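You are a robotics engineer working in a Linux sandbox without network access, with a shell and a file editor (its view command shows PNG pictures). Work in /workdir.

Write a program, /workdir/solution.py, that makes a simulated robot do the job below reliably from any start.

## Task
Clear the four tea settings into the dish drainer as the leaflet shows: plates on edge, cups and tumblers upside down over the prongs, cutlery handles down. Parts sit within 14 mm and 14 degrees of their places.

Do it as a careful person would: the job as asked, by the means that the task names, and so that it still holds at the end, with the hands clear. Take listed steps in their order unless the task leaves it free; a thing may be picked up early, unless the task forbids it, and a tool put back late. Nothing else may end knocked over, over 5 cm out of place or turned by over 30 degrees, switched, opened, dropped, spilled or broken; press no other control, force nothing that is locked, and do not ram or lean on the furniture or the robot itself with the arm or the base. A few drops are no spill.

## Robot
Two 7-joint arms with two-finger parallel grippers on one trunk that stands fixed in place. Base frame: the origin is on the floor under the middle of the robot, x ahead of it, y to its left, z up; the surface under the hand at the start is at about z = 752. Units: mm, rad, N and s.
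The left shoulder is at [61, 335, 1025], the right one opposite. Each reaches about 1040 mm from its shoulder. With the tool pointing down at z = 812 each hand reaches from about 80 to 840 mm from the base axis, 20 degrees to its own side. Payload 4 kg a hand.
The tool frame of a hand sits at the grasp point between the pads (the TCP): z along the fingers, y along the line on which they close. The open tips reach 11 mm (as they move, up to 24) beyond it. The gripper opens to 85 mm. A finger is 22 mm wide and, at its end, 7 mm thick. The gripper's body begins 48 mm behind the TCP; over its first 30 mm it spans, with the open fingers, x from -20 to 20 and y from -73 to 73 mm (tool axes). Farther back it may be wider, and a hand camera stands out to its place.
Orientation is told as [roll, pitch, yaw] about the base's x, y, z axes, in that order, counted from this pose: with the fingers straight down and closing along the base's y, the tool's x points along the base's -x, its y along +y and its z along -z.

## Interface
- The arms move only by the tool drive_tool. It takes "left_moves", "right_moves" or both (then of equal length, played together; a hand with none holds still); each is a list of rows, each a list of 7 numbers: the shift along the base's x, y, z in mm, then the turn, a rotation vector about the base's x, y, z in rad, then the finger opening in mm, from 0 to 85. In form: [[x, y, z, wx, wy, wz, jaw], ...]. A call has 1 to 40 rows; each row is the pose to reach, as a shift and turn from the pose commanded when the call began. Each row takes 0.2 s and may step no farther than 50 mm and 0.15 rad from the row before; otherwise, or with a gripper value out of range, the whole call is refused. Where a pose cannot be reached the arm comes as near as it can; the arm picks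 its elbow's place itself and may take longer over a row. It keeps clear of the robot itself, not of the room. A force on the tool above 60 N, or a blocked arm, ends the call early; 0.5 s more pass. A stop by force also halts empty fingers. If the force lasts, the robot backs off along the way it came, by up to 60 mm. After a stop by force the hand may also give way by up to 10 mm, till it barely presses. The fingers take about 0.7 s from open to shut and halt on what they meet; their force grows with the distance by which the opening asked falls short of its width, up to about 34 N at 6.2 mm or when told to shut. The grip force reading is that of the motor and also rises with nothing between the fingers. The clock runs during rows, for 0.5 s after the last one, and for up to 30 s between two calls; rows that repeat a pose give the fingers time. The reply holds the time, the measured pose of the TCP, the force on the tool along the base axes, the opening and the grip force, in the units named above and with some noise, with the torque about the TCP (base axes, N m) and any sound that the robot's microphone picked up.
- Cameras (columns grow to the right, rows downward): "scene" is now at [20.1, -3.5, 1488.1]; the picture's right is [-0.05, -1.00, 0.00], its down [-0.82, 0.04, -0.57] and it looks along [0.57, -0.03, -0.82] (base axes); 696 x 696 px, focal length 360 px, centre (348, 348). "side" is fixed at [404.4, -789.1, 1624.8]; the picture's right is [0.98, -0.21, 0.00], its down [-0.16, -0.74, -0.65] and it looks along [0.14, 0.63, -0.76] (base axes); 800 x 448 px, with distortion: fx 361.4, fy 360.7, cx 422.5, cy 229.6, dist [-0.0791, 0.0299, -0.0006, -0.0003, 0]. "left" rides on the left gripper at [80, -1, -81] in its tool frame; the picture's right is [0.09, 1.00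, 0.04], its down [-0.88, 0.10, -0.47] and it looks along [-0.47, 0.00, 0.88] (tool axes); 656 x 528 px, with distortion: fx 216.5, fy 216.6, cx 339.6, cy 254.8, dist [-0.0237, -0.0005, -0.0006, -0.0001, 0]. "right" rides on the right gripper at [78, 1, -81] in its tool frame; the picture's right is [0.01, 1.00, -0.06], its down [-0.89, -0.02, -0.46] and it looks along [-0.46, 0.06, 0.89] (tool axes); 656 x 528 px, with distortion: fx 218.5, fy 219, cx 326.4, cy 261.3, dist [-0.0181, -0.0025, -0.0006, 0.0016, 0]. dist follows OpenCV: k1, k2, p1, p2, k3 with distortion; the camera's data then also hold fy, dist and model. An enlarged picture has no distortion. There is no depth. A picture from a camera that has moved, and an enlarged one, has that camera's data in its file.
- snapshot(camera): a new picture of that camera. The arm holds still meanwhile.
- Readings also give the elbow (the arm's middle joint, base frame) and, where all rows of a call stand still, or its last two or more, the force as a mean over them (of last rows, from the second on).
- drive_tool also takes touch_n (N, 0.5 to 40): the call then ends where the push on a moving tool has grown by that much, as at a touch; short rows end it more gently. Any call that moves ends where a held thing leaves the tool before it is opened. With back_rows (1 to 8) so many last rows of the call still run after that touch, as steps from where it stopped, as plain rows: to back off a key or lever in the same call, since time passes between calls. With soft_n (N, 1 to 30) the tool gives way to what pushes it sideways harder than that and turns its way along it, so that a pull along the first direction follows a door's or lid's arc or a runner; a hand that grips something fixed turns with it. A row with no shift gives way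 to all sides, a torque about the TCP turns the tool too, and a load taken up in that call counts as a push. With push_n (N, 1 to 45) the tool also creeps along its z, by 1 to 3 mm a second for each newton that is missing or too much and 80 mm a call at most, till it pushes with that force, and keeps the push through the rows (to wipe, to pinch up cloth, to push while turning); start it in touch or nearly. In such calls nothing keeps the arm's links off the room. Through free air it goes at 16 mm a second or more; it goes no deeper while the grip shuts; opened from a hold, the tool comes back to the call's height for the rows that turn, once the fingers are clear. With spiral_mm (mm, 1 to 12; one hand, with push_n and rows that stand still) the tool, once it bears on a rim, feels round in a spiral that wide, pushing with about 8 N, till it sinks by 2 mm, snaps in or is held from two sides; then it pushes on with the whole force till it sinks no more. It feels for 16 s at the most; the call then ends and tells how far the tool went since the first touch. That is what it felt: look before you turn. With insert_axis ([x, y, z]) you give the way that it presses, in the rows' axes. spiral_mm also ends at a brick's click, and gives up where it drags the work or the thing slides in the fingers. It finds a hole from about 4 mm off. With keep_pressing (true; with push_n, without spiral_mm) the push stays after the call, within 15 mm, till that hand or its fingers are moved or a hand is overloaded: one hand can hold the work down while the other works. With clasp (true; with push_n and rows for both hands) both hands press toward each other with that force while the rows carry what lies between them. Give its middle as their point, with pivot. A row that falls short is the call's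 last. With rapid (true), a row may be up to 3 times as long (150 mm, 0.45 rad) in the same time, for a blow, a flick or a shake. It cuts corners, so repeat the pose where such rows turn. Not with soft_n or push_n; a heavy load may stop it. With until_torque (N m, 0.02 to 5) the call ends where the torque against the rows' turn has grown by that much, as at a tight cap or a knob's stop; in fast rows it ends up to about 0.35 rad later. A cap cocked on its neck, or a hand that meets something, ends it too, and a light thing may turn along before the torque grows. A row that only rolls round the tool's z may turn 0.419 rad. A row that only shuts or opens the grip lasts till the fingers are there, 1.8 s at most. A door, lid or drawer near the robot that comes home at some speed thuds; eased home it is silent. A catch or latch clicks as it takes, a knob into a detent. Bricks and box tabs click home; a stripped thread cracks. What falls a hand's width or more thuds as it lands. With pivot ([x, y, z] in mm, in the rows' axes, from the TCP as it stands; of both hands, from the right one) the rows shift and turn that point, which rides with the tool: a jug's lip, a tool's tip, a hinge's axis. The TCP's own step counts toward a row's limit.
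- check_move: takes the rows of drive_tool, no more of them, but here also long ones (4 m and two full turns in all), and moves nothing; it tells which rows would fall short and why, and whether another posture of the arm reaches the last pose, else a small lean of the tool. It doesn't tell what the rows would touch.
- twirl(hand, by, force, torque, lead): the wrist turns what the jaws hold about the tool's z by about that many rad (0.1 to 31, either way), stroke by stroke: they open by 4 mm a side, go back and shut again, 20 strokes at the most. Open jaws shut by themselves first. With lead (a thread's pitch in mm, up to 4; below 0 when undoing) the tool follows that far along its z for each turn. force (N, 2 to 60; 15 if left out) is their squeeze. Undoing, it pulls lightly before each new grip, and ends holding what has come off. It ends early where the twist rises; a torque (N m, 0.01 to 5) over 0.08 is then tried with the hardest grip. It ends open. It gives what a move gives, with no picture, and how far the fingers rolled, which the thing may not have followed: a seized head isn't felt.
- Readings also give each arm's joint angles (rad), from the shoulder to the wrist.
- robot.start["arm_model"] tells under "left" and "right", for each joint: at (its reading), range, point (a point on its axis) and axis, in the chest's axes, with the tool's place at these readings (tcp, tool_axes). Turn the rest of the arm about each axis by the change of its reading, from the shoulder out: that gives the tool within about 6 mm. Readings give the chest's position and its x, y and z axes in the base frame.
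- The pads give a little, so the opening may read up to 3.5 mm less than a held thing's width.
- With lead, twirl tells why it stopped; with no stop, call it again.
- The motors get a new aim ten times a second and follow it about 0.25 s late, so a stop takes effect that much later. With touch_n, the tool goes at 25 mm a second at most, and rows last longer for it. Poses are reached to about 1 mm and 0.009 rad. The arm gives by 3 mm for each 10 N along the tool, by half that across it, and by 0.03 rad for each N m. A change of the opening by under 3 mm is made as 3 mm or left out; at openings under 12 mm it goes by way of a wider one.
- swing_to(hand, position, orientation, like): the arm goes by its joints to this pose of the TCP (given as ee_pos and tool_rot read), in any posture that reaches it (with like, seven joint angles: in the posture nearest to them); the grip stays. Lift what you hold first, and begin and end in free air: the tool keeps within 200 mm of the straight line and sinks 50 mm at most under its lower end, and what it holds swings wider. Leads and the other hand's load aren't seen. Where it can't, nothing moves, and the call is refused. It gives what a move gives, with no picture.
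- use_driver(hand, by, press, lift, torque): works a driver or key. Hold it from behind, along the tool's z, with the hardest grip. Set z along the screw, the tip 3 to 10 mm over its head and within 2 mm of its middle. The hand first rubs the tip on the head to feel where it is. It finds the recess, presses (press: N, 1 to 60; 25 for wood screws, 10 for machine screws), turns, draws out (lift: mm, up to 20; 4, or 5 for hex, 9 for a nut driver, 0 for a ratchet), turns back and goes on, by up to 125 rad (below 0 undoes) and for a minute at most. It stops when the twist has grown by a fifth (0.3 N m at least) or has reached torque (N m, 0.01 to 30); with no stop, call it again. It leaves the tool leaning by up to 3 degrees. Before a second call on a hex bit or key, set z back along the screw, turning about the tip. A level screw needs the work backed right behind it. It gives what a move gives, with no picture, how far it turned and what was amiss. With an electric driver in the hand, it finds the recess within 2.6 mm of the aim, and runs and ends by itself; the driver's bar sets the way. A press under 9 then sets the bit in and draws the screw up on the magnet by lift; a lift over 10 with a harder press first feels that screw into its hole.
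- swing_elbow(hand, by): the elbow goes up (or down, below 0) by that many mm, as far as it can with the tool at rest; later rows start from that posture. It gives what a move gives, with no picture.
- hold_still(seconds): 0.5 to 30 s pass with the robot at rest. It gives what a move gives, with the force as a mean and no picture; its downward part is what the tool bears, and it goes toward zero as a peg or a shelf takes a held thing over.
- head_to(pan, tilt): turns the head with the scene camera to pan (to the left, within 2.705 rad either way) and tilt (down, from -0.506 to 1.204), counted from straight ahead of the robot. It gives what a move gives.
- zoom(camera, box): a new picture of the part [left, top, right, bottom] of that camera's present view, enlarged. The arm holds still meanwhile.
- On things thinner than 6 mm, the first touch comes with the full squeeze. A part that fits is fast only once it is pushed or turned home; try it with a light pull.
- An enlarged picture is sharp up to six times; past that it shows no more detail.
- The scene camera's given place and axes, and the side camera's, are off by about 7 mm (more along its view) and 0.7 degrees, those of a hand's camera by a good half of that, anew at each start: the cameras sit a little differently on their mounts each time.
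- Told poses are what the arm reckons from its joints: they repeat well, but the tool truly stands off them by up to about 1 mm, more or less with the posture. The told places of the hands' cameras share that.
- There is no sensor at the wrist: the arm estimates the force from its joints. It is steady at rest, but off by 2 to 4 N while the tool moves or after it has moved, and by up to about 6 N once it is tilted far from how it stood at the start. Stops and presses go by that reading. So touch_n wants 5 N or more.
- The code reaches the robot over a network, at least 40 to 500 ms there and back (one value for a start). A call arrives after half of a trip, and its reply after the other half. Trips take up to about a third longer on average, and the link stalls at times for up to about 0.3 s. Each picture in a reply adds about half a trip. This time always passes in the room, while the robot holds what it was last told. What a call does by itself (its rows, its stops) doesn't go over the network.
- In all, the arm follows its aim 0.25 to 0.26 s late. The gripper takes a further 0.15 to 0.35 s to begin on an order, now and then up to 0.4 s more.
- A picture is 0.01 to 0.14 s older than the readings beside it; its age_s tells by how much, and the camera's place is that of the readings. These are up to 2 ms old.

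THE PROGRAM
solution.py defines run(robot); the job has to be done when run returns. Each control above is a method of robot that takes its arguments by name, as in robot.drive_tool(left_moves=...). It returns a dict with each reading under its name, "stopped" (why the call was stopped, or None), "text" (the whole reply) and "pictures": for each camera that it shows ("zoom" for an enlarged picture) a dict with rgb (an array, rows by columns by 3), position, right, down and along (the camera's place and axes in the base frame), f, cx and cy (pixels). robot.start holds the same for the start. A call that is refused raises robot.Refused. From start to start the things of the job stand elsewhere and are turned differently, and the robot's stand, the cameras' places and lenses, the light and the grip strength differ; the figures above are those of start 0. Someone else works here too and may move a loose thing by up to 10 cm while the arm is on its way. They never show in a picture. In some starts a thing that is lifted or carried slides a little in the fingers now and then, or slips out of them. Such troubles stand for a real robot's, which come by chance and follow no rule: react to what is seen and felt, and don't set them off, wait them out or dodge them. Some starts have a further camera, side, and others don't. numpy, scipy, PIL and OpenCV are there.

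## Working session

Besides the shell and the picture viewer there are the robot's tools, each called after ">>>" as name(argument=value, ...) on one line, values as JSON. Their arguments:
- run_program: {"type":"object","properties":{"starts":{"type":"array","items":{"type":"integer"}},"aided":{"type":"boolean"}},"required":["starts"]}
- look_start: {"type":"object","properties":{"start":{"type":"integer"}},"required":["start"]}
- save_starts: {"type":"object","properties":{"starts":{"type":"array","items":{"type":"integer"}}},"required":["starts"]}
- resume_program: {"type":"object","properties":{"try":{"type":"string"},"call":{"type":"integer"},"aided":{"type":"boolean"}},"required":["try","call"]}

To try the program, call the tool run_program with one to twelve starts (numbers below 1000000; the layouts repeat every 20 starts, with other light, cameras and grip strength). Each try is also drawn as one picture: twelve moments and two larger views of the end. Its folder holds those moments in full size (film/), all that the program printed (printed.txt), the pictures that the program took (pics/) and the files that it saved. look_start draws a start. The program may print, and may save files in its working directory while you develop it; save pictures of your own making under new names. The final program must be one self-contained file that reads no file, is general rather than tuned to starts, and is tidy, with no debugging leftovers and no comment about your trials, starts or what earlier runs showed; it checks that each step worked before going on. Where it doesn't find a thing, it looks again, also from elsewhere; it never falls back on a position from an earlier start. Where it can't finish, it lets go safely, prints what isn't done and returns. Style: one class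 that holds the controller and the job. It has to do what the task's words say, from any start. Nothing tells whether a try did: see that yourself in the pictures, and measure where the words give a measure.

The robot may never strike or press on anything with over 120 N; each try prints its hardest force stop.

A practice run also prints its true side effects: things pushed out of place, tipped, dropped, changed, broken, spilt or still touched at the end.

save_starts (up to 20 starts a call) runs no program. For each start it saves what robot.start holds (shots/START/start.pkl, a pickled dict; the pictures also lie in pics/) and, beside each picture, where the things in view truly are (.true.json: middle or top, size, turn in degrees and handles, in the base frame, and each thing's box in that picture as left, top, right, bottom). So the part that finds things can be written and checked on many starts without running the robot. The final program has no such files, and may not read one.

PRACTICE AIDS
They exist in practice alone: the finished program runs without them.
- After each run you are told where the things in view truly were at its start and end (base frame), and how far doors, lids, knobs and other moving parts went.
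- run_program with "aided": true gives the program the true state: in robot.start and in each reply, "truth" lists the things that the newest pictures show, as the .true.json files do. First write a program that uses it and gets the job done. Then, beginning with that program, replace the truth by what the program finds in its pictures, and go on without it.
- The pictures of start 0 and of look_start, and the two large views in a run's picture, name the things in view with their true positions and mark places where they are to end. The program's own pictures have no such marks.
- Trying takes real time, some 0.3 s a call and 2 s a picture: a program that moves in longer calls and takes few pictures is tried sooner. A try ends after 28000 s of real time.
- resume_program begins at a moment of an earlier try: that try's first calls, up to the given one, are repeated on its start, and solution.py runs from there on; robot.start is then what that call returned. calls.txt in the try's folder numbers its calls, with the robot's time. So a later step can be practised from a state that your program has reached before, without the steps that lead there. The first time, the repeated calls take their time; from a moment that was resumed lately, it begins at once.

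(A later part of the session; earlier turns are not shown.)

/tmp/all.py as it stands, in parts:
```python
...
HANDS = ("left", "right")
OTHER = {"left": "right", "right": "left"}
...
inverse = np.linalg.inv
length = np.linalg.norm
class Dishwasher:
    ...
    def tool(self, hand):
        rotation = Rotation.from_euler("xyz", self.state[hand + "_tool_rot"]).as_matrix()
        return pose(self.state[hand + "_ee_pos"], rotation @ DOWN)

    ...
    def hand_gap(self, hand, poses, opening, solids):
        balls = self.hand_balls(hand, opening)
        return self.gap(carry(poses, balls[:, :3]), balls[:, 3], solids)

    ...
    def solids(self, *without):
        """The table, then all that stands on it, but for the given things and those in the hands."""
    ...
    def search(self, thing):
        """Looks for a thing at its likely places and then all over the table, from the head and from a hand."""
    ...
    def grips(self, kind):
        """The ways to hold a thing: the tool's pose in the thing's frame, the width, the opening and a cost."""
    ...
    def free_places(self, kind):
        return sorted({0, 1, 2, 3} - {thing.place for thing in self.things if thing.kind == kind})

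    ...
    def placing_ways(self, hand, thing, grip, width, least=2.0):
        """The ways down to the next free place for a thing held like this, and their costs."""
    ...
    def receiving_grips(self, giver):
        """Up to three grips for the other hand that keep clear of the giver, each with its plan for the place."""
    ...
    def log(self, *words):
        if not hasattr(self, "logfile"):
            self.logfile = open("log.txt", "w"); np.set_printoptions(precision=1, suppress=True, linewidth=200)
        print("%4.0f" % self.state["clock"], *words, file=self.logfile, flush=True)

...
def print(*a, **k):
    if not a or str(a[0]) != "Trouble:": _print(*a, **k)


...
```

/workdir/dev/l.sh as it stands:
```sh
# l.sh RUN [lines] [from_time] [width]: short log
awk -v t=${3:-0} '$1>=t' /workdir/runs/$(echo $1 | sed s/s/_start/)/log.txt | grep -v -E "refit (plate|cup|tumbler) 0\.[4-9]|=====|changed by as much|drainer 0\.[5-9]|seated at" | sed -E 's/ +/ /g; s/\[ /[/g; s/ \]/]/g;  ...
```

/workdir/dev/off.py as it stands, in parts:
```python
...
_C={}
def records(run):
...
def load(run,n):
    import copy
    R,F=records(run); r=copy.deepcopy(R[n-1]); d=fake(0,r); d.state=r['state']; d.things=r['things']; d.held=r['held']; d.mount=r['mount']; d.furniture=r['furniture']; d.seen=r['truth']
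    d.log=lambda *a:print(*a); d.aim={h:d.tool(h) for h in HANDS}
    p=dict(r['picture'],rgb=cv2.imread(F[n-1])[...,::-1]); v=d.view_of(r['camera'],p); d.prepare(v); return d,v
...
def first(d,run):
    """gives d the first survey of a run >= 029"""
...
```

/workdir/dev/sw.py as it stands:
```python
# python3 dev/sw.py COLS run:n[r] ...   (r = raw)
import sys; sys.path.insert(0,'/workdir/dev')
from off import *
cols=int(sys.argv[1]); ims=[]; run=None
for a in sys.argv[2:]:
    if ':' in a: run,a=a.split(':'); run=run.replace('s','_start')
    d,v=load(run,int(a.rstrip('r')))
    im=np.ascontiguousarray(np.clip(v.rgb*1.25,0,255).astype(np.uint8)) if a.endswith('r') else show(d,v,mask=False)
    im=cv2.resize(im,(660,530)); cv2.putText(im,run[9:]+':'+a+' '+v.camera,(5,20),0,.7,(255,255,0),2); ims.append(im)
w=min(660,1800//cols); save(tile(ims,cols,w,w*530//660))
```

View /workdir/dev/m.png

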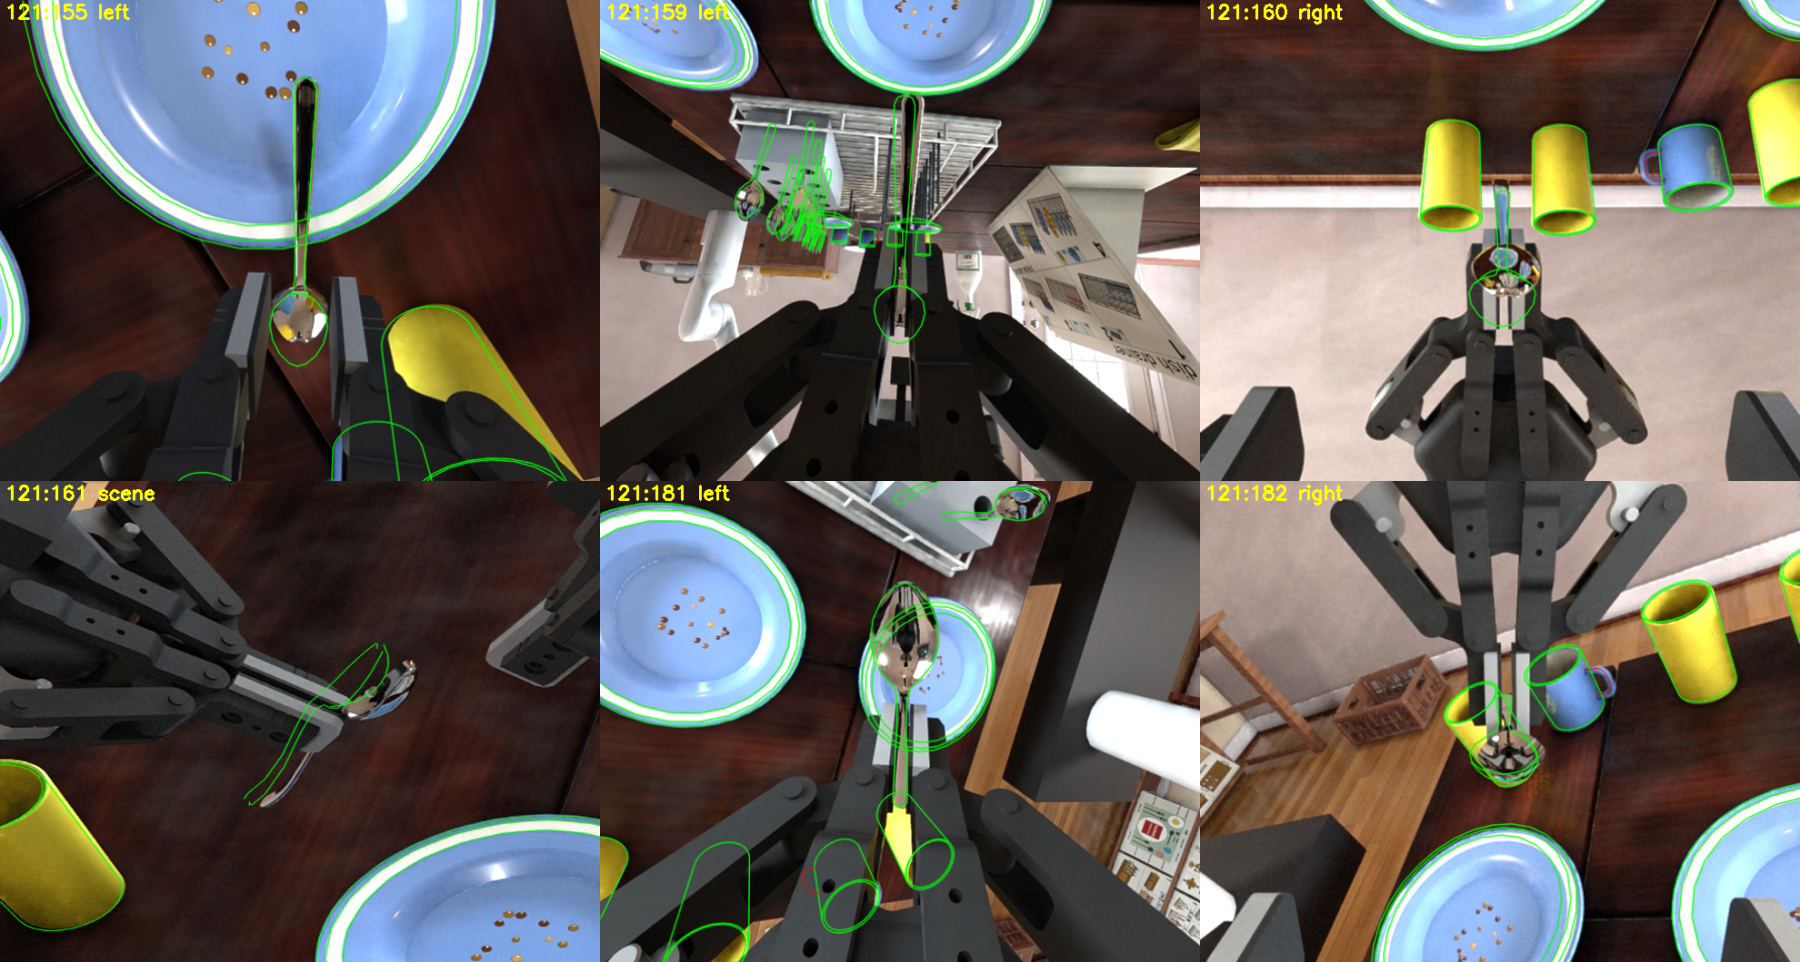

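```bash
cd /workdir; cat dev/off.py | head -90; cat dev/debug.py
```

```text
import pickle,numpy as np,cv2,sys,subprocess,glob,time
src=''.join(open(f).read() for f in sorted(glob.glob('/workdir/src/[a-y]_*.py')))
open('/tmp/all.py','w').write(src+open('/workdir/dev/debug.py').read()); sys.path.insert(0,'/tmp')
from all import *
np.set_printoptions(precision=2,suppress=True,linewidth=170)
def fake(s,D=None):
    st=pickle.load(open(f'/workdir/shots/{s}/start.pkl','rb'))
    d=Dishwasher(Record(start=st))
    if D: d.rack,d.scale,d.table,d.grey,d.camera_error=D['rack'],D['scale'],D['table'],D['grey'],D['err']
    return d
def ortho(d,v,frame,hx,hy,res,tick=10):
    g=d.grid(frame,hx,hy,res); im=np.ascontiguousarray(np.clip(d.sample(v,v.rgb,g)*1.3,0,255).astype(np.uint8)[::-1])
    for x in range(-int(hx/tick)*tick,int(hx)+1,tick):
        for y in range(-int(hy/tick)*tick,int(hy)+1,tick):
            cv2.drawMarker(im,(int((x+hx)/res),int((hy-y)/res)),(0,255,0) if x and y else (255,255,0),cv2.MARKER_CROSS,7,1)
        cv2.putText(im,str(x),(int((x+hx)/res)-10,12),0,.45,(255,255,255),1)
    return im
def save(im,name='/workdir/dev/m.png'): cv2.imwrite(name,np.ascontiguousarray(im[...,::-1]))
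def tile(ims,cols,w,h):
    ims=[cv2.resize(np.clip(i,0,255).astype(np.uint8),(w,h),interpolation=cv2.INTER_AREA) for i in ims]
    while len(ims)%cols: ims.append(ims[0]*0)
    return np.vstack([np.hstack(ims[k:k+cols]) for k in range(0,len(ims),cols)])
def draw(d,v,kind,P,im=None,col=(0,255,0)):
    if im is None: im=np.ascontiguousarray(np.clip(v.rgb*1.2,0,255).astype(np.uint8))
    for l in d.contours(kind,P[None],v.pose[:3,3])[0]:
        cv2.polylines(im,[(d.project(v,carry(P,d.scale*l[0]))*16).astype(np.int32)],False,col,1,cv2.LINE_AA,4)
    return im
def prep(d,v):
    v.rgb=v.rgb.astype(np.float32)
    if not hasattr(v,'arms'): v.arms=[]
    d.prepare(v); return v
KIND=lambda t: next((k for k in ('plate','cup','tumbler','fork','spoon') if k in t['name']),None)
def tpose(d,t):
    k=KIND(t); c=np.array(t['centre']); yaw=t['yaw']*DEG if 'yaw' in t else 0
    if k in CUTLERY: return pose(c,turn(EZ,yaw)@turn(EY,2.2*DEG))
    if k=='cup': c=c-10.2*d.scale*heading(yaw)
    return pose((c[0],c[1],d.table),turn(EZ,yaw))
_C={}
def records(run):
    if run not in _C:
        R=[]
        with open(f'/workdir/runs/{run}/views.pkl','rb') as f:
            while True:
                try: R.append(pickle.load(f))
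                except EOFError: break
        _C[run]=(R,sorted(glob.glob(f'/workdir/runs/{run}/pics/*_zoom.png'),key=lambda p:int(p.split('/')[-1].split('_')[0])))
    return _C[run]
def load(run,n):
    import copy
    R,F=records(run); r=copy.deepcopy(R[n-1]); d=fake(0,r); d.state=r['state']; d.things=r['things']; d.held=r['held']; d.mount=r['mount']; d.furniture=r['furniture']; d.seen=r['truth']
    d.log=lambda *a:print(*a); d.aim={h:d.tool(h) for h in HANDS}
    p=dict(r['picture'],rgb=cv2.imread(F[n-1])[...,::-1]); v=d.view_of(r['camera'],p); d.prepare(v); return d,v
def show(d,v,things=None,mask=True):
    im=np.ascontiguousarray(np.clip(v.rgb*1.25,0,255).astype(np.uint8))
    if mask: im[cv2.morphologyEx((v.clear>5000).astype(np.uint8),cv2.MORPH_GRADIENT,np.ones((2,2)))>0]=(255,0,255)
    for t in (d.things if things is None else things):
        if t.pose is not None and (d.middle(t)-v.pose[:3,3])@v.pose[:3,2]>40:
            draw(d,v,t.kind,t.pose,im)
            if t.kind=='cup': cv2.polylines(im,[d.project(v,carry(t.pose,d.scale*HANDLE)).astype(np.int32)],False,(255,0,0),1)
    return im
def reload(d,run,n):
    """view n of a run with d's calibration"""
    R,F=records(run); r=R[n-1]; keep=d.state,d.held; d.state,d.held=r['state'],r['held']
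    v=d.view_of(r['camera'],dict(r['picture'],rgb=cv2.imread(F[n-1])[...,::-1])); d.state,d.held=keep; return v
def resurvey(run,n,res=None):
    """the survey whose last tile is view n; first survey from dev/res/<res>.pkl or the run's own"""
    d,_=load(run,n); R,F=records(run); d.travel=lambda *a,**k:None; d.plan_parking=lambda *a:0
    def build(n):
        it=iter(range(n-7,n+1)); d.zoom=lambda *a:reload(d,run,next(it)); keep=d.state; d.state=R[n-1]['state']; v=d.survey(); d.state=keep; return v
    if res:
        S=pickle.load(open(f'/workdir/dev/res/{res}.pkl','rb')); d.lens=S['lens']; f=d.first_survey=S['first_survey']; f.rgb=f.rgb.astype(np.float32)
    else:
        import json; J=json.load(open(sorted(glob.glob(f'/workdir/runs/{run}/pics/*_scene.json'))[1])); d.lens['scene']=dict(J,rgb=np.zeros((696,696,3),np.uint8))
        k=next(r['n'] for r in R[1:] if r['camera']=='scene')+7; d.first_survey=build(k); d.first_survey.things=[t for t in R[k+8]['things'] if t.pose is not None]
    return d,build(n)
def recal(d,run):
    """redo the calibration of an old run with the present code; things move along with the drainer's change"""
    T,S,rack,sc=pickle.load(open('/workdir/dev/cal.pkl','rb'))[run]; R,F=records(run)
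    import json; J=json.load(open(sorted(glob.glob(f'/workdir/runs/{run}/pics/*_scene.json'))[1])); d.lens['scene']=dict(R[0]['picture'],f=J['f'],cx=J['cx'],cy=J['cy'],rgb=np.zeros((696,696,3),np.uint8))
    old=d.view_of('scene',d.lens['scene']); P=np.array([d.middle(t) for t in R[22]['things'] if t.kind in ROUND and t.pose is not None]); px=d.project(old,P)
    d.adjust(S); new=d.view_of('scene',d.lens['scene']); rays=np.c_[(px-new.centre)/new.focal,np.ones(len(px))]*800; H=carry(d.rack,d.scale*d.holes())
    d.adjust_head(np.r_[carry(new.pose,rays),H],np.r_[P,H])
_S={}
def first(d,run):
    """gives d the first survey of a run >= 029"""
    import json
    J=json.load(open(sorted(glob.glob(f'/workdir/runs/{run}/pics/*_scene.json'))[1])); d.lens['scene']=dict(J,rgb=np.zeros((696,696,3),np.uint8))
    if run not in _S:
        _S.clear(); R,F=records(run); k=next(r['n'] for r in R[1:] if r['camera']=='scene'); e,_=load(run,k); e.lens=d.lens; e.travel=lambda *a,**k:None; e.plan_parking=lambda *a:0
        it=iter(range(k,k+8)); e.zoom=lambda *a:reload(e,run,next(it)); v=_S[run]=e.survey(4)

    def log(self, *words):
        if not hasattr(self, "logfile"):
            self.logfile = open("log.txt", "w"); np.set_printoptions(precision=1, suppress=True, linewidth=200)
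        print("%4.0f" % self.state["clock"], *words, file=self.logfile, flush=True)

    def true_pose(self, kind, near):
        best = None
        for t in getattr(self, "seen", []):
            if kind in t["name"]:
                d = length(np.array(t["centre"]) - near)
                if d < 60 and (best is None or d < best[0]): best = (d, t)

    def report(self, what, thing, score, *more):
        c = carry(thing.pose, self.scale * (middle_of(thing.kind) + [10.2 * (thing.kind == "cup"), 0, 1.1 * (thing.kind == "plate")]))
        t = self.true_pose(thing.kind, c)
        tilt = np.arccos(np.clip(thing.pose[2, 2], -1, 1)) / DEG
        yaw = np.arctan2(thing.pose[1, 0], thing.pose[0, 0]) / DEG
        self.log("  v%d" % getattr(self, "nview", 0), what, thing.kind, "%.2f" % score, c.round(), "y%.0f t%.0f" % (yaw, tilt),
                 *(("| err", c - t["centre"], "y%.0f t%s" % (t["yaw"], t.get("tilt", 0)), {k: v for k, v in t.items() if k not in ("name", "centre", "size", "yaw", "tilt", "box", "foot_top_z", "handles")} or "", unit(np.array(t["centre"]) - t["handles"][0]) / DEG - thing.pose[:3, 0] / DEG if thing.kind in CUTLERY and "handles" in t else "") if t else ()), *more)

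    def keep_view(self, camera, picture):
        import pickle
        self.nview = getattr(self, "nview", 0) + 1
        with open("views.pkl", "ab") as f:
            pickle.dump(dict(n=self.nview, camera=camera, picture={k: v for k, v in picture.items() if k != "rgb"}, truth=self.seen,
                             state={k: v for k, v in self.state.items() if k not in ("pictures", "truth", "text", "arm_model")},
                             things=self.things, held=self.held, rack=self.rack, scale=self.scale, table=self.table, grey=self.grey,
                             err=self.camera_error, furniture=self.furniture, mount=self.mount), f)

    def trouble(self, trouble):
        if self.state["clock"] > getattr(self, "limit", 3300): raise ValueError("practice time is up")


_print = print
def print(*a, **k):
    if not a or str(a[0]) != "Trouble:": _print(*a, **k)


def run(robot):
    import traceback
    if robot.start["clock"] > 1:
        import pickle, glob
        d = Dishwasher.__new__(Dishwasher)
        vars(d).update(pickle.load(open(min(glob.glob("/workdir/dev/res/*.pkl"), key=lambda p: abs(float(p.split("/")[-1][:-4]) - robot.start["clock"])), "rb")))
        d.robot, d.state = robot, dict(robot.start)
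        d.aim = {h: d.tool(h) for h in HANDS}; d.jaw = {h: 0.0 if d.held[h] else min(85.0, max(0.0, d.opening(h))) for h in HANDS}
        d.take_bearings = lambda: None
        if any(t.tries == 99 for t in d.things): d.inspect = lambda *a: None; d.limit = d.state["clock"] + 450
    else:
        d = Dishwasher(robot)
    try:
    except Exception:
        d.log(traceback.format_exc()); print(traceback.format_exc()[-600:])
```

```bash
cd /workdir/dev; export OMP_NUM_THREADS=1 OPENBLAS_NUM_THREADS=1; cat > t36.py <<'E'
import sys; sys.path.insert(0,'/workdir/dev')
from off import *
for run,n in (('031_start121',156),('031_start121',181),('031_start121',203),('031_start121',116)):
    d,v=load(run,n); first(d,run)
    giver=[h for h in HANDS if d.held[h]][0]; th=d.held[giver]; taker=OTHER[giver]
    print(run,n,th.kind,'free',d.free_places(th.kind),'giver tcp',inverse(th.grip)[:3,3])
    for g,p in d.receiving_grips(giver): print('   ',g.style,g.tool[:3,3],g.tool[:3,2],g.jaw,'%.1f %.1f'%(g.cost,p.cost))
    for g in d.grips(th.kind):
        if g.style=='head' and g.jaw>40 and abs(g.tool[2,2])<.3:
            w,c=d.placing_ways(taker,th,inverse(g.tool),g.width)
            print('      ',g.tool[:3,3],g.tool[:3,2],g.tool[:3,0].round(),c, d.hand_gap(taker,w[:,2],g.width+9,d.solids(th)))
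E
python3 -W ignore t36.py
```

```text
031_start121 156 spoon free [1] giver tcp [ 6.71  0.25 19.97]
    head [69.22  0.    2.5 ] [-1.  0.  0.] 44 5.7 6.1
    head [69.22  0.    2.5 ] [-1.  0.  0.] 44 5.7 6.1
    head [68.12  0.   -5.83] [-0.97  0.    0.26] 44 6.7 7.0
       [52.22  0.    2.5 ] [-1.  0.  0.] [ 0. -0.  1.] [inf] [-0.31]
       [52.22  0.    2.5 ] [-1.  0.  0.] [-0.  0. -1.] [inf] [-0.31]
       [69.22  0.    2.5 ] [-1.  0.  0.] [ 0. -0.  1.] [0.43] [8.71]
       [69.22  0.    2.5 ] [-1.  0.  0.] [-0.  0. -1.] [0.43] [8.71]
       [51.7   0.    6.43] [-0.97  0.   -0.26] [-0.  0.  1.] [inf] [-3.89]
       [51.7   0.    6.43] [-0.97  0.   -0.26] [ 0. -0. -1.] [inf] [-3.89]
       [68.12  0.   10.83] [-0.97  0.   -0.26] [-0.  0.  1.] [0.76] [8.14]
       [68.12  0.   10.83] [-0.97  0.   -0.26] [ 0. -0. -1.] [0.76] [8.14]
       [51.7   0.   -1.43] [-0.97  0.    0.26] [ 0. -0.  1.] [inf] [0.9]
       [51.7   0.   -1.43] [-0.97  0.    0.26] [-0.  0. -1.] [inf] [0.9]
       [68.12  0.   -5.83] [-0.97  0.    0.26] [ 0. -0.  1.] [0.34] [9.38]
       [68.12  0.   -5.83] [-0.97  0.    0.26] [-0.  0. -1.] [0.34] [9.38]
031_start121 181 spoon free [1] giver tcp [-2.45 -0.05 21.34]
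    head [69.22  0.    2.5 ] [-1.  0.  0.] 44 5.7 6.1
    head [69.22  0.    2.5 ] [-1.  0.  0.] 44 5.7 6.1
    head [68.12  0.   -5.83] [-0.97  0.    0.26] 44 6.7 7.0
       [52.22  0.    2.5 ] [-1.  0.  0.] [ 0. -0.  1.] [inf] [-0.31]
       [52.22  0.    2.5 ] [-1.  0.  0.] [-0.  0. -1.] [inf] [-0.31]
       [69.22  0.    2.5 ] [-1.  0.  0.] [ 0. -0.  1.] [0.43] [8.71]
       [69.22  0.    2.5 ] [-1.  0.  0.] [-0.  0. -1.] [0.43] [8.71]
       [51.7   0.    6.43] [-0.97  0.   -0.26] [-0.  0.  1.] [inf] [-3.89]
       [51.7   0.    6.43] [-0.97  0.   -0.26] [ 0. -0. -1.] [inf] [-3.89]
       [68.12  0.   10.83] [-0.97  0.   -0.26] [-0.  0.  1.] [0.76] [8.14]
       [68.12  0.   10.83] [-0.97  0.   -0.26] [ 0. -0. -1.] [0.76] [8.14]
       [51.7   0.   -1.43] [-0.97  0.    0.26] [ 0. -0.  1.] [inf] [0.9]
       [51.7   0.   -1.43] [-0.97  0.    0.26] [-0.  0. -1.] [inf] [0.9]
       [68.12  0.   -5.83] [-0.97  0.    0.26] [ 0. -0.  1.] [0.34] [9.38]
       [68.12  0.   -5.83] [-0.97  0.    0.26] [-0.  0. -1.] [0.34] [9.38]
031_start121 203 spoon free [1] giver tcp [-12.12   1.05  20.47]
    head [69.22  0.    2.5 ] [-1.  0.  0.] 44 5.7 6.1
    head [69.22  0.    2.5 ] [-1.  0.  0.] 44 5.7 6.1
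    head [68.12  0.   -5.83] [-0.97  0.    0.26] 44 6.7 7.0
       [52.22  0.    2.5 ] [-1.  0.  0.] [ 0. -0.  1.] [inf] [-0.31]
       [52.22  0.    2.5 ] [-1.  0.  0.] [-0.  0. -1.] [inf] [-0.31]
       [69.22  0.    2.5 ] [-1.  0.  0.] [ 0. -0.  1.] [0.43] [8.71]
       [69.22  0.    2.5 ] [-1.  0.  0.] [-0.  0. -1.] [0.43] [8.71]
       [51.7   0.    6.43] [-0.97  0.   -0.26] [-0.  0.  1.] [inf] [-3.89]
       [51.7   0.    6.43] [-0.97  0.   -0.26] [ 0. -0. -1.] [inf] [-3.89]
       [68.12  0.   10.83] [-0.97  0.   -0.26] [-0.  0.  1.] [0.76] [8.14]
       [68.12  0.   10.83] [-0.97  0.   -0.26] [ 0. -0. -1.] [0.76] [8.14]
       [51.7   0.   -1.43] [-0.97  0.    0.26] [ 0. -0.  1.] [inf] [0.9]
       [51.7   0.   -1.43] [-0.97  0.    0.26] [-0.  0. -1.] [inf] [0.9]
       [68.12  0.   -5.83] [-0.97  0.    0.26] [ 0. -0.  1.] [0.34] [9.38]
       [68.12  0.   -5.83] [-0.97  0.    0.26] [-0.  0. -1.] [0.34] [9.38]
031_start121 116 fork free [0, 1, 2, 3] giver tcp [-16.09  -0.43  13.46]
    head [60.43  0.   -2.  ] [-1.  0.  0.] 44 0.0 0.0
    head [60.43  0.   -2.  ] [-1.  0.  0.] 44 0.6 0.6
    head [59.91  0.   -6.  ] [-0.97  0.    0.26] 44 1.0 1.1
       [60.43  0.   -2.  ] [-1.  0.  0.] [ 0. -0.  1.] [0.] [10.97]
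       [60.43  0.   -2.  ] [-1.  0.  0.] [-0.  0. -1.] [0.] [10.97]
       [77.43  0.   -2.  ] [-1.  0.  0.] [ 0. -0.  1.] [0.] [19.51]
       [77.43  0.   -2.  ] [-1.  0.  0.] [-0.  0. -1.] [0.] [19.51]
       [59.91  0.    2.  ] [-0.97  0.   -0.26] [-0.  0.  1.] [0.14] [10.47]
       [59.91  0.    2.  ] [-0.97  0.   -0.26] [ 0. -0. -1.] [0.14] [10.47]
       [76.33  0.    6.4 ] [-0.97  0.   -0.26] [-0.  0.  1.] [0.14] [18.01]
       [76.33  0.    6.4 ] [-0.97  0.   -0.26] [ 0. -0. -1.] [0.14] [18.01]
       [59.91  0.   -6.  ] [-0.97  0.    0.26] [ 0. -0.  1.] [0.14] [11.63]
       [59.91  0.   -6.  ] [-0.97  0.    0.26] [-0.  0. -1.] [0.14] [11.63]
       [ 76.33   0.   -10.4 ] [-0.97  0.    0.26] [ 0. -0.  1.] [0.14] [20.91]
       [ 76.33   0.   -10.4 ] [-0.97  0.    0.26] [-0.  0. -1.] [0.14] [20.91]
```

```bash
cd /workdir/dev; export OMP_NUM_THREADS=1 OPENBLAS_NUM_THREADS=1; cat > t37.py <<'E'
import sys; sys.path.insert(0,'/workdir/dev')
from off import *
run=sys.argv[1].replace('s','_start'); R,F=records(run)
for r in R[int(sys.argv[3])-1:int(sys.argv[4])]:
    print(r['n'],r['camera'],round(r['state']['clock']),[(np.round(t['centre']).astype(int).tolist(),round(t['yaw']),t.get('tilt')) for t in r['truth'] if sys.argv[2] in t['name']], np.round(r['state']['left_ee_pos']))
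E
python3 -W ignore t37.py 031s121 spoon 52 66; python3 -W ignore t37.py 031s121 spoon 78 82; grep -n -i -E "thud|sound" ../runs/031_start121/log.txt | cut -c1-100; grep -n -i -E "thud|sound" ../runs/031_start121/calls.txt | head; python3 -W ignore sw.py 3 031s121:53r 57r 61r 81r 85r 89r
```

```text
52 scene 224 [([405, 64, 812], 77, 96), ([411, 107, 812], 84, 96), ([492, -335, 893], 90, 27)] [ 493. -225.  950.]
53 scene 257 [([405, 64, 812], 77, 96), ([411, 107, 812], 84, 96), ([379, 483, 958], 132, 81)] [ 370.  480. 1014.]
54 scene 257 [([405, 64, 812], 77, 96), ([411, 107, 812], 84, 96), ([379, 483, 958], 132, 81)] [ 370.  480. 1014.]
55 scene 257 [([405, 64, 812], 77, 96), ([411, 107, 812], 84, 96), ([379, 483, 958], 132, 81)] [ 370.  480. 1014.]
56 scene 257 [([405, 64, 812], 77, 96), ([411, 107, 812], 84, 96), ([379, 483, 958], 132, 81)] [ 370.  480. 1014.]
57 scene 257 [([405, 64, 812], 77, 96), ([411, 107, 812], 84, 96), ([379, 483, 958], 132, 81)] [ 370.  480. 1014.]
58 scene 257 [([405, 64, 812], 77, 96), ([411, 107, 812], 84, 96), ([379, 483, 958], 132, 81)] [ 370.  480. 1014.]
59 scene 257 [([405, 64, 812], 77, 96), ([411, 107, 812], 84, 96), ([379, 483, 958], 132, 81)] [ 370.  480. 1014.]
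60 scene 257 [([405, 64, 812], 77, 96), ([411, 107, 812], 84, 96), ([379, 483, 958], 132, 81)] [ 370.  480. 1014.]
61 left 264 [([405, 64, 812], 77, 96), ([411, 107, 812], 84, 96), ([405, 390, 761], 58, 4)] [434. 185. 912.]
62 left 277 [([405, 64, 812], 77, 96), ([411, 107, 812], 84, 96), ([405, 390, 761], 58, 4)] [484. 522. 930.]
63 left 280 [([405, 64, 812], 77, 96), ([411, 107, 812], 84, 96), ([405, 390, 761], 58, 4)] [387. 596. 890.]
64 left 285 [([405, 64, 812], 77, 96), ([411, 107, 812], 84, 96), ([405, 390, 761], 58, 4)] [564. 526. 876.]
65 left 302 [([405, 64, 812], 77, 96), ([411, 107, 812], 84, 96), ([405, 390, 761], 58, 4)] [400. 103. 911.]
66 left 312 [([405, 64, 812], 77, 96), ([411, 107, 812], 84, 96), ([405, 390, 761], 58, 4)] [434. 305. 912.]
78 right 427 [([405, 64, 812], 77, 96), ([411, 107, 812], 84, 96), ([405, 390, 761], 58, 4)] [809. 443. 906.]
79 right 436 [([405, 64, 812], 77, 96), ([411, 107, 812], 84, 96), ([405, 390, 761], 58, 4)] [809. 443. 906.]
80 right 444 [([405, 64, 812], 77, 96), ([411, 107, 812], 84, 96), ([405, 390, 761], 58, 4)] [809. 443. 906.]
81 scene 462 [([405, 64, 812], 77, 96), ([411, 107, 812], 84, 96), ([405, 390, 761], 58, 4)] [ 370.  480. 1014.]
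82 scene 462 [([405, 64, 812], 77, 96), ([411, 107, 812], 84, 96), ([405, 390, 761], 58, 4)] [ 370.  480. 1014.]
515:1887    short: right stopped in row 10 (right hand): the held thing left the tool; the commanded
```

View /workdir/dev/m.png

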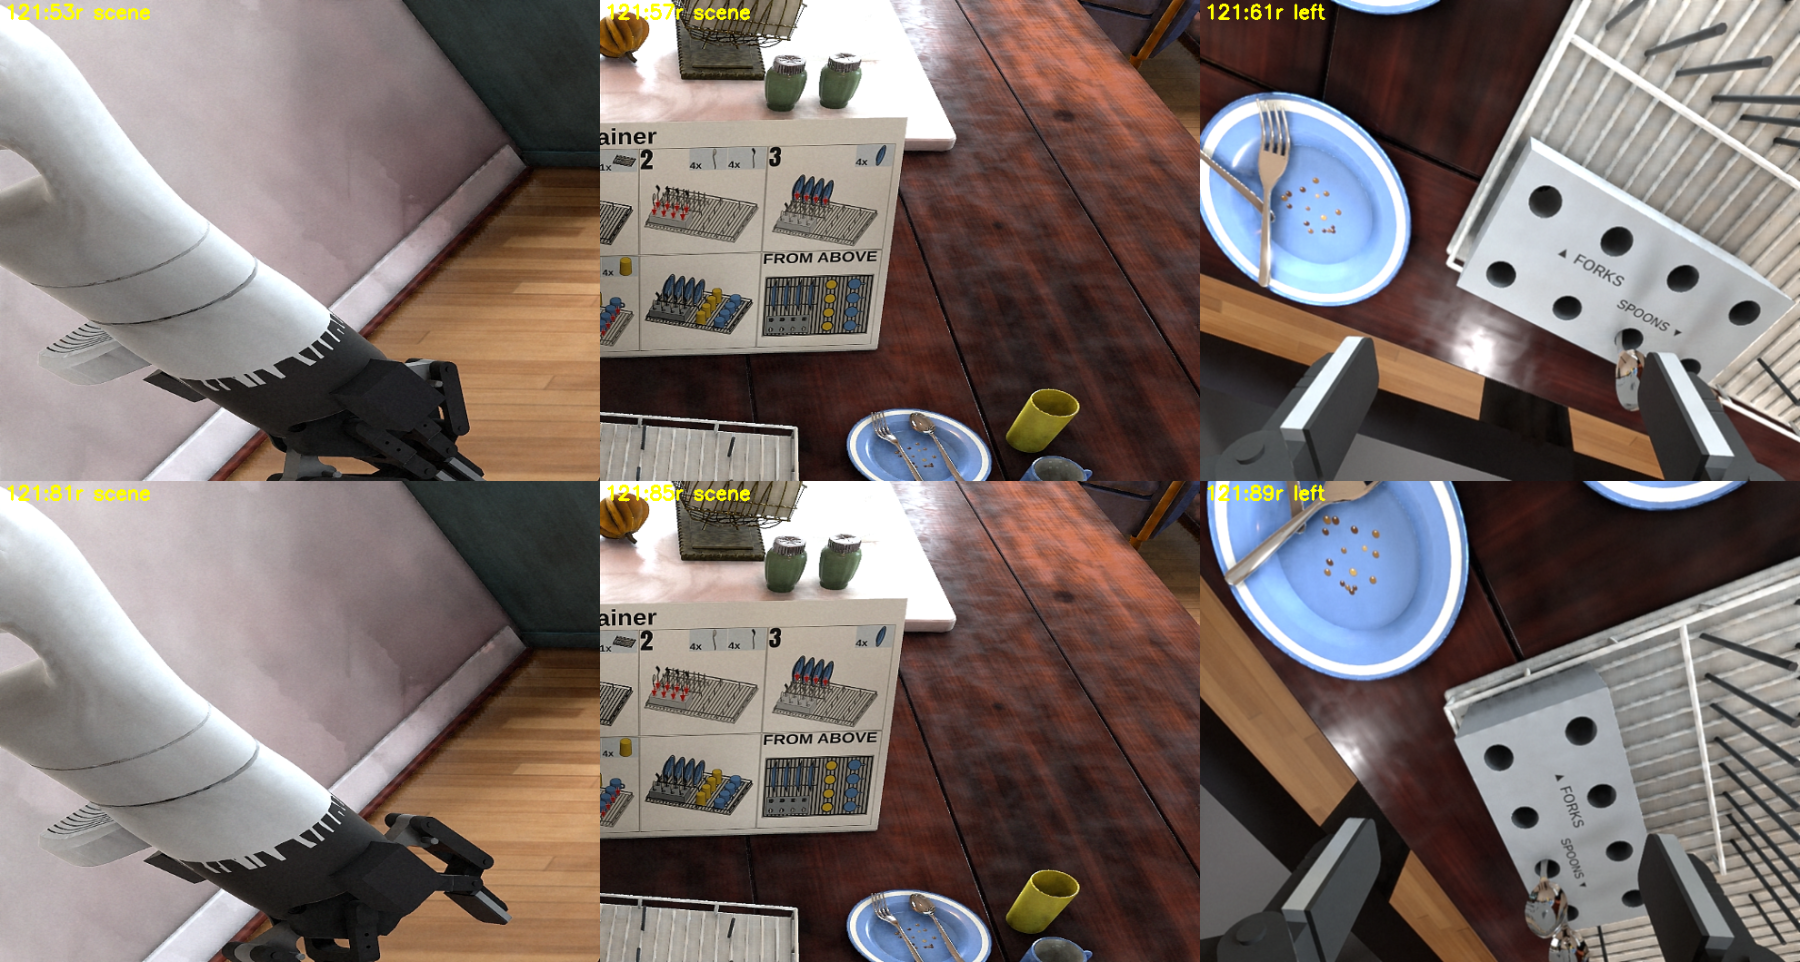

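```bash
cd /workdir/dev; export OMP_NUM_THREADS=1 OPENBLAS_NUM_THREADS=1; cat > t38.py <<'E'
import sys; sys.path.insert(0,'/workdir/dev')
from off import *
import off,re
for f in sorted(glob.glob('/workdir/runs/'+sys.argv[1]+'/log.txt')):
    run=f.split('/')[-2]; L=open(f).read().split('\n')
    for i,l in enumerate(L):
        if 'TROUBLE' in l and 'slipped' in l:
            t=float(l.split()[0]); kind=l.split()[3]; hand=l.split()[-2]
            try: R,F=records(run)
            except Exception: continue
            r=next((r for r in R if r['state']['clock']>=t),None)
            if not r: continue
            p=np.array(r['state'][hand+'_ee_pos'])
            near=[np.round(np.array(x['centre'])-p).tolist() for x in r['truth'] if kind in x['name'] and length(np.array(x['centre'])-p)<110]
            last=next((x for x in L[i::-1] if re.search(r' (pick|meet|place|taken|put down|gripped) ',x)),'')
            print(run,t,kind,hand,'open',r['state'][hand+'_opening'],'left-tool' if 'left the tool' in L[i-1] else '-',near,' '.join(last.split()[:3]))
    off._C.clear()
E
python3 -W ignore t38.py '0[123]*'; grep -n -E "^ *1[5-9][0-9]|^ *2[0-1][0-9]" ../runs/031_start121/calls.txt | awk '{print}' | sed -n 1,200p | awk -F'[ ]+' '{print}' | grep -E " 2(3|4)[0-9]\.[0-9]" | cut -c1-170
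```

```text
019_start22 285.0 spoon right open 85.1 left-tool [] 279 meet cost
019_start24 425.0 fork left open 84.9 left-tool [] 422 gripped 5.9
019_start24 649.0 fork left open 85.2 left-tool [] 646 meet cost
019_start24 1254.0 tumbler left open 0.0 left-tool [] 1250 meet cost
019_start26 206.0 spoon left open 85.3 - [[9.0, -27.0, -102.0]] 204 gripped 5.7
019_start26 1140.0 cup right open 0.0 left-tool [] 1137 gripped 48.7
019_start27 954.0 cup left open 0.0 - [] 948 meet cost
019_start41 262.0 spoon right open 85.1 left-tool [] 259 gripped 6.3
019_start41 1417.0 tumbler left open 0.0 left-tool [] 1406 meet cost
020_start43 247.0 spoon left open 0.0 left-tool [] 240 place left
020_start43 1164.0 tumbler left open 85.1 left-tool [] 1152 meet cost
020_start48 630.0 fork right open 84.8 left-tool [] 623 gripped 6.0
020_start48 1394.0 plate right open 84.8 left-tool [] 1387 gripped 11.2
020_start48 1811.0 tumbler left open 84.8 left-tool [] 1805 gripped 46.8
020_start48 1851.0 tumbler left open 84.8 left-tool [] 1845 gripped 47.3
020_start62 1247.0 cup left open 84.8 left-tool [] 1241 gripped 52.1
020_start63 1150.0 tumbler right open 85.1 left-tool [] 1140 place right
021_start43 349.0 spoon right open 0.0 left-tool [] 343 meet cost
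021_start43 464.0 spoon right open 0.0 left-tool [] 446 meet cost
021_start43 612.0 spoon right open 0.0 left-tool [] 579 meet cost
028_start24 587.0 fork left open 0.0 - [] 584 gripped 4.0
029_start68 182.0 spoon left open 0.0 left-tool [] 178 gripped 5.6
029_start68 1017.0 cup right open 0.0 left-tool [] 1012 gripped 50.1
029_start68 1222.0 tumbler right open 0.0 left-tool [] 1211 place right
029_start83 123.0 spoon left open 0.0 left-tool [] 119 gripped 6.1
030_start101 176.0 spoon left open 0.0 left-tool [] 171 gripped 5.6
030_start101 1337.0 tumbler left open 0.0 left-tool [] 1326 meet cost
030_start101 1619.0 tumbler right open 0.0 left-tool [] 1608 meet cost
030_start101 1755.0 tumbler right open 0.0 left-tool [] 1747 place right
030_start101 1806.0 tumbler right open 0.0 left-tool [] 1800 gripped 46.4
030_start103 477.0 fork left open 0.0 - [] 476 gripped 6.0
030_start103 540.0 fork left open 0.0 left-tool [] 534 gripped 6.0
030_start107 234.0 spoon right open 0.0 left-tool [] 229 gripped 6.4
030_start107 427.0 fork left open 0.0 left-tool [] 422 gripped 5.5
030_start107 544.0 fork left open 0.0 left-tool [] 539 gripped 5.9
030_start107 935.0 fork right open 0.0 left-tool [] 930 gripped 5.5
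031_start108 1009.0 cup left open 0.0 left-tool [] 1003 gripped 50.3
031_start121 242.0 spoon left open 6.1 - [[9.0, 3.0, -56.0]] 233 place left
031_start121 1890.0 tumbler right open 0.0 left-tool [] 1882 meet cost
031_start122 181.0 spoon left open 0.0 left-tool [] 175 gripped 6.4
031_start122 830.0 plate left open 0.0 left-tool [] 826 place left
031_start124 787.0 fork left open 0.0 left-tool [] 782 gripped 2.5
031_start124 1558.0 tumbler left open 0.0 left-tool [] 1547 meet cost
031_start127 520.0 fork right open 0.0 left-tool [] 515 gripped 5.6
031_start88 175.0 spoon left open 0.0 left-tool [] 170 gripped 5.6
031_start89 173.0 spoon left open 0.0 left-tool [] 169 gripped 6.4
031_start89 290.0 spoon right open 0.0 left-tool [] 285 gripped 6.4
162:162 230.4 s drive_tool
163:163 231.6 s drive_tool
164:164 232.9 s drive_tool
165:165 240.3 s drive_tool
166:166 241.5 s drive_tool
167:167 248.8 s drive_tool
```

```bash
cd /workdir; sh dev/l.sh 031s124 48 468 175; echo; sh dev/l.sh 031s122 32 1690 175; python3 -W ignore dev/creep.py '031_*' 2.5 | cut -c1-200 | head -30
```

```text
 470 place right 2 cost 0.8 z [0. 0. -1.]
 475 v84 FIT fork 0.65 [469. 92. 900.] y-88 t87 | err [0.2 -1.3 0.4] y-32 t89 [-0.1 8.8 -0.2] d [0.1 -1. 1.2 2.6 0.3 0.6] 0 0.67 0.57
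 485 touched -0.07605051158873266 
 493 v87 FIT fork 0.50 [464. 96. 827.] y68 t98 | err [-4.4 -3.8 0.5] y92 t99 [-4.2 5.1 -1.] d [-4.8 -2.2 -0.9 -4. 7.3 14.9] 1 0.18 0.51
 493 SEAT fork 2 [-4. -5.3 -1.] [-6.9 -8.7 15.]
 498 v89 FIT fork 0.52 [463. 97. 826.] y70 t99 | err [-4.7 -3.3 -1.] y92 t99 [-4.6 2.7 -0.5] d [-0.3 0.5 -1.5 -2.2 1. 3.3] 0 0.18 0.55 0.41 0.55
 498 SEAT fork 2 [-4.5 -5.5 -2.5] [-8.3 -10.8 18.2]
 505 v91 FIT fork 0.50 [464. 97. 826.] y71 t99 | err [-4.1 -3.5 -1.4] y92 t99 [-3.9 3.6 -0.7] d [0.7 -0.1 -0.5 0.7 -1.4 -3.3] 0 0.18 0.53 0.39 0.52 0.44 0.53
 505 SEAT fork 2 [-4.3 -4.9 -2.9] [-7.1 -10.3 14.8]
 505 TROUBLE a fork does not sit in its place
 505 SEAT fork 2 [-4.3 -4.9 -2.9] [-7.1 -10.3 14.8]
 516 v93 refit fork 0.55 [464. 98. 826.] y70 t99 | err [-4.3 -2.1 -1.4] y92 t99 [-4.2 3.7 -0.7] d [-0.2 1.4 0. -0. 0. -1.2]
 516 pick left head cost 0.2 z [-0.1 -0.2 -1.] jaw 44
 520 v95 refit fork 0.50 [463. 98. 826.] y71 t99 | err [-5. -1.9 -1.4] y92 t99 [-3.9 3.6 -0.7] d [-0.7 0.2 0. -0. 0. 1.3]
 525 gripped 17.6 want 17.3 
 528 place left 0 cost 0.2 z [-0. -0. -1.]
 532 v97 FIT fork 0.57 [455. 188. 899.] y-86 t81 | err [-6.5 5.8 -3.1] y-166 t88 [-3.4 14.6 0.3] d [-1.1 6.5 -0.5 8.9 0.8 -0.1] 0 0.64 0.39
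 534 v99 FIT fork 0.64 [455. 191. 914.] y-104 t88 | err [-4. -3.3 0.8] y-166 t88 [-5.5 7.9 -0.6] d [1.4 -1.9 2.9 1.9 -0.3 0.2] 0 0.62 0.64
 539 touched 58.424867610632305 
 542 TROUBLE a fork did not go down into its place
 542 place left 0 cost 1.0 z [-0. -0. -1.]
 546 v102 FIT fork 0.58 [456. 180. 902.] y-40 t90 | err [-4.1 -4.1 2.9] y171 t90 [-3.2 9.1 -0.8] d [-0.4 -1.3 2.5 0.4 0.3 -0.7] 0 0.64 0.38
 550 touched 61.06710665314506 
 553 TROUBLE a fork did not go down into its place
 553 place left 0 cost 1.7 z [0. -0. -1.]
 558 v105 FIT fork 0.61 [455. 184. 901.] y-74 t87 | err [-4. -2. 4.7] y171 t90 [-6.7 11.6 -0.9] d [-0.5 1.9 1.7 2.4 0.7 -0.5] 0 0.66 0.43
 563 touched 62.00593083583419 
 566 TROUBLE a fork did not go down into its place
 566 put down left fork [-394.5 -107.6 65.3] [0.5 0. 0.9]
 579 touched -13.641237102449622 
 597 SEARCH fork 114 [41.9 32.1 28.5 29.5 37.2 27.3 24.3 23. 27.6 23. 22.1 20.3]
 618 examined 117 [382.1 430.6 764.7] [38.3 39.2 40.6 45.7]
 618 v117 found fork 0.41 [389. 446. 756.] y-93 t8 | err [5. 10.9 0.4] y-88 t99 [-2.7 -0.3 7.5]
 632 v118 refit fork 0.74 [434. -310. 771.] y-1 t2 | err [-1.1 -0.8 0.4] y-1 t9 [-0. 0.9 5.] d [-1.9 -0.7 0. -0. 0. 0.7]
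 632 pick right handle cost 0.5 z [-0. 0. -1.] jaw 19
 636 v119 refit fork 0.63 [434. -310. 771.] y-1 t2 | err [-0.9 -1. 0.4] y-1 t9 [-0. 0.9 5.] d [0.2 -0.2 0. 0. -0. -0.]
 640 gripped 6.4 want 6.0 
 643 meet cost 3.4 [276. 39. 170.]
 656 v122 FIT fork 0.51 [624. -317. 898.] y90 t20 | err [0.2 -1.3 -2.2] y91 t21 [-0. -3.3 7.6] d [-0.1 0.3 -2.1 -0.6 0.8 0.4] 0 0.51 0.62 0.40
 664 taken 16.8 want 17.3 
 666 place left 0 cost 1.5 z [0. 0. -1.]
 677 v124 FIT fork 0.72 [457. 183. 902.] y-38 t90 | err [0.8 -1.3 0.8] y19 t90 [-0.3 9.2 -0.7] d [-0.4 0.1 3.1 0.3 0.5 0.2] 0 0.76 0.57
 686 touched -0.06842882597641164 
 694 v127 FIT fork 0.71 [456. 189. 828.] y96 t95 | err [-0.2 -0.3 -0.3] y94 t97 [0.6 9.3 -1.6] d [-0.4 0.9 -0.6 0.7 1. 6.6] 0 0.72 0.62
 694 SEAT fork 0 [-7.1 0.9 -0.7] [-0.5 -5.3 6.6]
 700 v128 refit fork 0.71 [612. -322. 771.] y34 t2 d [-0.6 -1.3 0. -0. -0. 0.5]
 700 pick right handle cost 0.3 z [-0. -0. -1.] jaw 19
 705 v129 refit fork 0.75 [612. -322. 771.] y34 t2 d [0.7 0.1 0. 0. -0. -0.]

1697 v296 FIT fork 0.70 [507. 135. 824.] y54 t103 | err [-5.8 -4.9 2.1] y74 t99 [-7.8 3.1 0.] d [-6.7 -4.5 2.2 -7. 10.6 8.7] 1 0.31 0.88
1697 SEAT fork 0 [-2.2 -7.2 -0.4] [-10.9 -15.4 16.7]
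1702 v298 FIT fork 0.68 [508. 135. 824.] y54 t104 | err [-5.5 -4.8 1.8] y74 t99 [-7.8 3.1 0.] d [0.3 0.1 -0.3 -0. -0.1 -0.2] 0 0.31 0.88 0.19 0.87
1702 SEAT fork 0 [-2.3 -6.9 -0.7] [-10.8 -15.4 16.5]
1708 v300 FIT fork 0.69 [508. 135. 823.] y57 t103 | err [-5.3 -5.1 0.8] y74 t99 [-6.5 3.4 -0.3] d [0.1 -0.3 -1. 0.4 -1.2 0.7] 0 0.31 0.89 0.13 0.89 0.54 0.90
1708 SEAT fork 0 [-2.1 -6.7 -1.7] [-9.5 -15.1 17.1]
1708 TROUBLE a fork does not sit in its place
1713 v302 FIT fork 0.60 [508. 95. 823.] y62 t94 | err [6.9 43.5 0.] y74 t96 [0.7 10.4 -1.8] d [-0.8 0.2 0.8 0.3 0.9 0.6] 0 0.44 0.75
1713 SEAT fork 1 [-7. -0. -1.4] [-1.7 -4.3 6.1]
1717 v304 FIT fork 0.60 [500. 50. 823.] y73 t97 | err [-0.6 -1.1 0.4] y74 t96 [0.9 7.8 -1.5] d [-0.4 0.3 1.3 -0. -0.8 -3.2] 0 0.48 0.71
1717 SEAT fork 2 [-6.5 -0.3 -1.] [-1. -7. 1.5]
1721 v306 FIT fork 0.66 [493. 5. 821.] y75 t101 | err [0.2 -1.5 -0.5] y77 t101 [0.1 6.4 -1.6] d [-0.4 -1.2 -0.1 -0.8 0.7 -1.9] 0 0.55 0.75
1721 SEAT fork 3 [-6.2 -0.4 -3.] [-1.3 -11.2 2.6]
1726 v308 FIT spoon 0.50 [467. 140. 817.] y60 t95 | err [0.6 -1.6 1.] y75 t95 [1. 2.6 -0.3] d [-0.2 -0.1 -0.2 1.5 -0.9 -12.3] 0 0.47 0.50
1726 SEAT spoon 0 [-0.9 0.5 0.8] [-1.5 -4.5 -4.]
1729 v310 FIT spoon 0.46 [461. 96. 815.] y112 t93 | err [8.6 42.3 -0.9] y85 t96 [1.5 3.2 -0.3] d [0.4 -1.5 -0.3 -1.1 -0.6 -4.3] 0 0.44 0.47
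1729 SEAT spoon 1 [-1.2 1.6 -1.1] [2.1 -3.2 -3.5]
1733 v312 FIT spoon 0.49 [454. 55. 815.] y128 t91 | err [1.8 1. -1.5] y85 t96 [1.2 5.2 -0.4] d [1.3 1.5 0.1 0.9 -0.5 1.6] 0 0.42 0.55
1733 SEAT spoon 2 [-4.1 1.5 -1.7] [1.3 -1.3 5.6]
1737 v314 FIT spoon 0.52 [443. 10. 815.] y53 t95 | err [-1.9 1. 0.] y77 t98 [-0.1 2.2 -0.2] d [0.5 0. -1.1 0.2 -2.7 -3.5] 0 0.47 0.56
1737 SEAT spoon 3 [-2.7 -1.9 -1.2] [-2.8 -5.4 -0.5]
1737 SEAT fork 0 [-2.1 -6.7 -1.7] [-9.5 -15.1 17.1]
1744 v316 refit fork 0.62 [508. 135. 823.] y57 t103 | err [-5.1 -4.6 0.8] y74 t99 [-6.6 3.5 -0.3] d [0.2 0.5 0. -0. -0. -0.4]
1744 pick left head cost 0.4 z [-0.2 -0.3 -1.] jaw 44 [0.1 0.6 -0.2 1.4 -0.2 1.3 -1.9]
1748 v318 refit fork 0.43 [509. 136. 823.] y60 t103 | err [-4.4 -4.1 0.8] y74 t99 [-5.6 2.9 -0.3] d [0.7 0.5 0. -0. -0. 3.7]
1753 gripped 17.1 want 17.3 [1.6, -0.3, -3.3]
1756 place left 0 cost 0.9 z [-0. -0. -1.] [0.3 0.5 -0.2 1.3 0.1 1.4 -1.9]
1762 v320 FIT fork 0.36 [520. 132. 897.] y-140 t83 | err [-1.1 -2.1 0.5] y-154 t83 [4. 8.8 0.6] d [6. 0.1 1.2 5.9 -7.1 -0.2] 1 0.43 0.69
1764 v322 FIT fork 0.47 [518. 143. 904.] y-144 t88 | err [-4.9 -3.3 -4.] y-154 t83 [-0.9 4.3 -0.1] d [2. -1.3 -3.2 1.5 -2. -0.4] 0 0.35 0.61
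1769 touched 54.27566147854134 [0.5, -0.1, -2.4]
1772 TROUBLE a fork did not go down into its place
1772 place left 0 cost 0.5 z [-0. -0. -1.] [0.3 0.5 -0.2 1.3 0. 1.4 -1.9]
31108 fork 0 575:(1,7|-10,-2) 754:(-2,7|-11,-3) 803:(1,7|-11,-3)
31108 fork 2 505:(1,6|-11,-1) 803:(-2,6|-11,-1) 848:(1,6|-11,-0)
31120 fork 3 447:(-2,6|-10,-2) 665:(2,6|-10,-1)
31121 spoon 2 198:(-1,6|-5,0) 770:(3,6|-5,0) 1318:(-1,6|-5,-1) 1985:(-4,6|-5,-2)
31122 fork 0 641:(0,9|-11,-2) 1994:(1,6|-10,-0)
31124 fork 3 431:(2,6|-10,-1) 597:(-1,6|-10,-1) 1097:(2,6|-10,-1) 1145:(-1,6|-10,-1)
31125 spoon 3 138:(-0,5|-5,-0) 977:(3,5|-5,1)
31126 fork 0 537:(3,8|-11,1) 797:(-0,8|-11,-0)
3188 fork 0 565:(1,7|-10,0) 630:(-2,7|-10,-1) 779:(1,8|-10,-1) 1361:(-2,8|-10,-1)
3188 fork 2 505:(1,7|-10,0) 779:(-2,7|-10,-1)
```

```bash
cd /workdir; python3 -W ignore dev/sw.py 4 031s124:86 87 88 90 031s122:295 296 297 299
```

```text
(no output)
```

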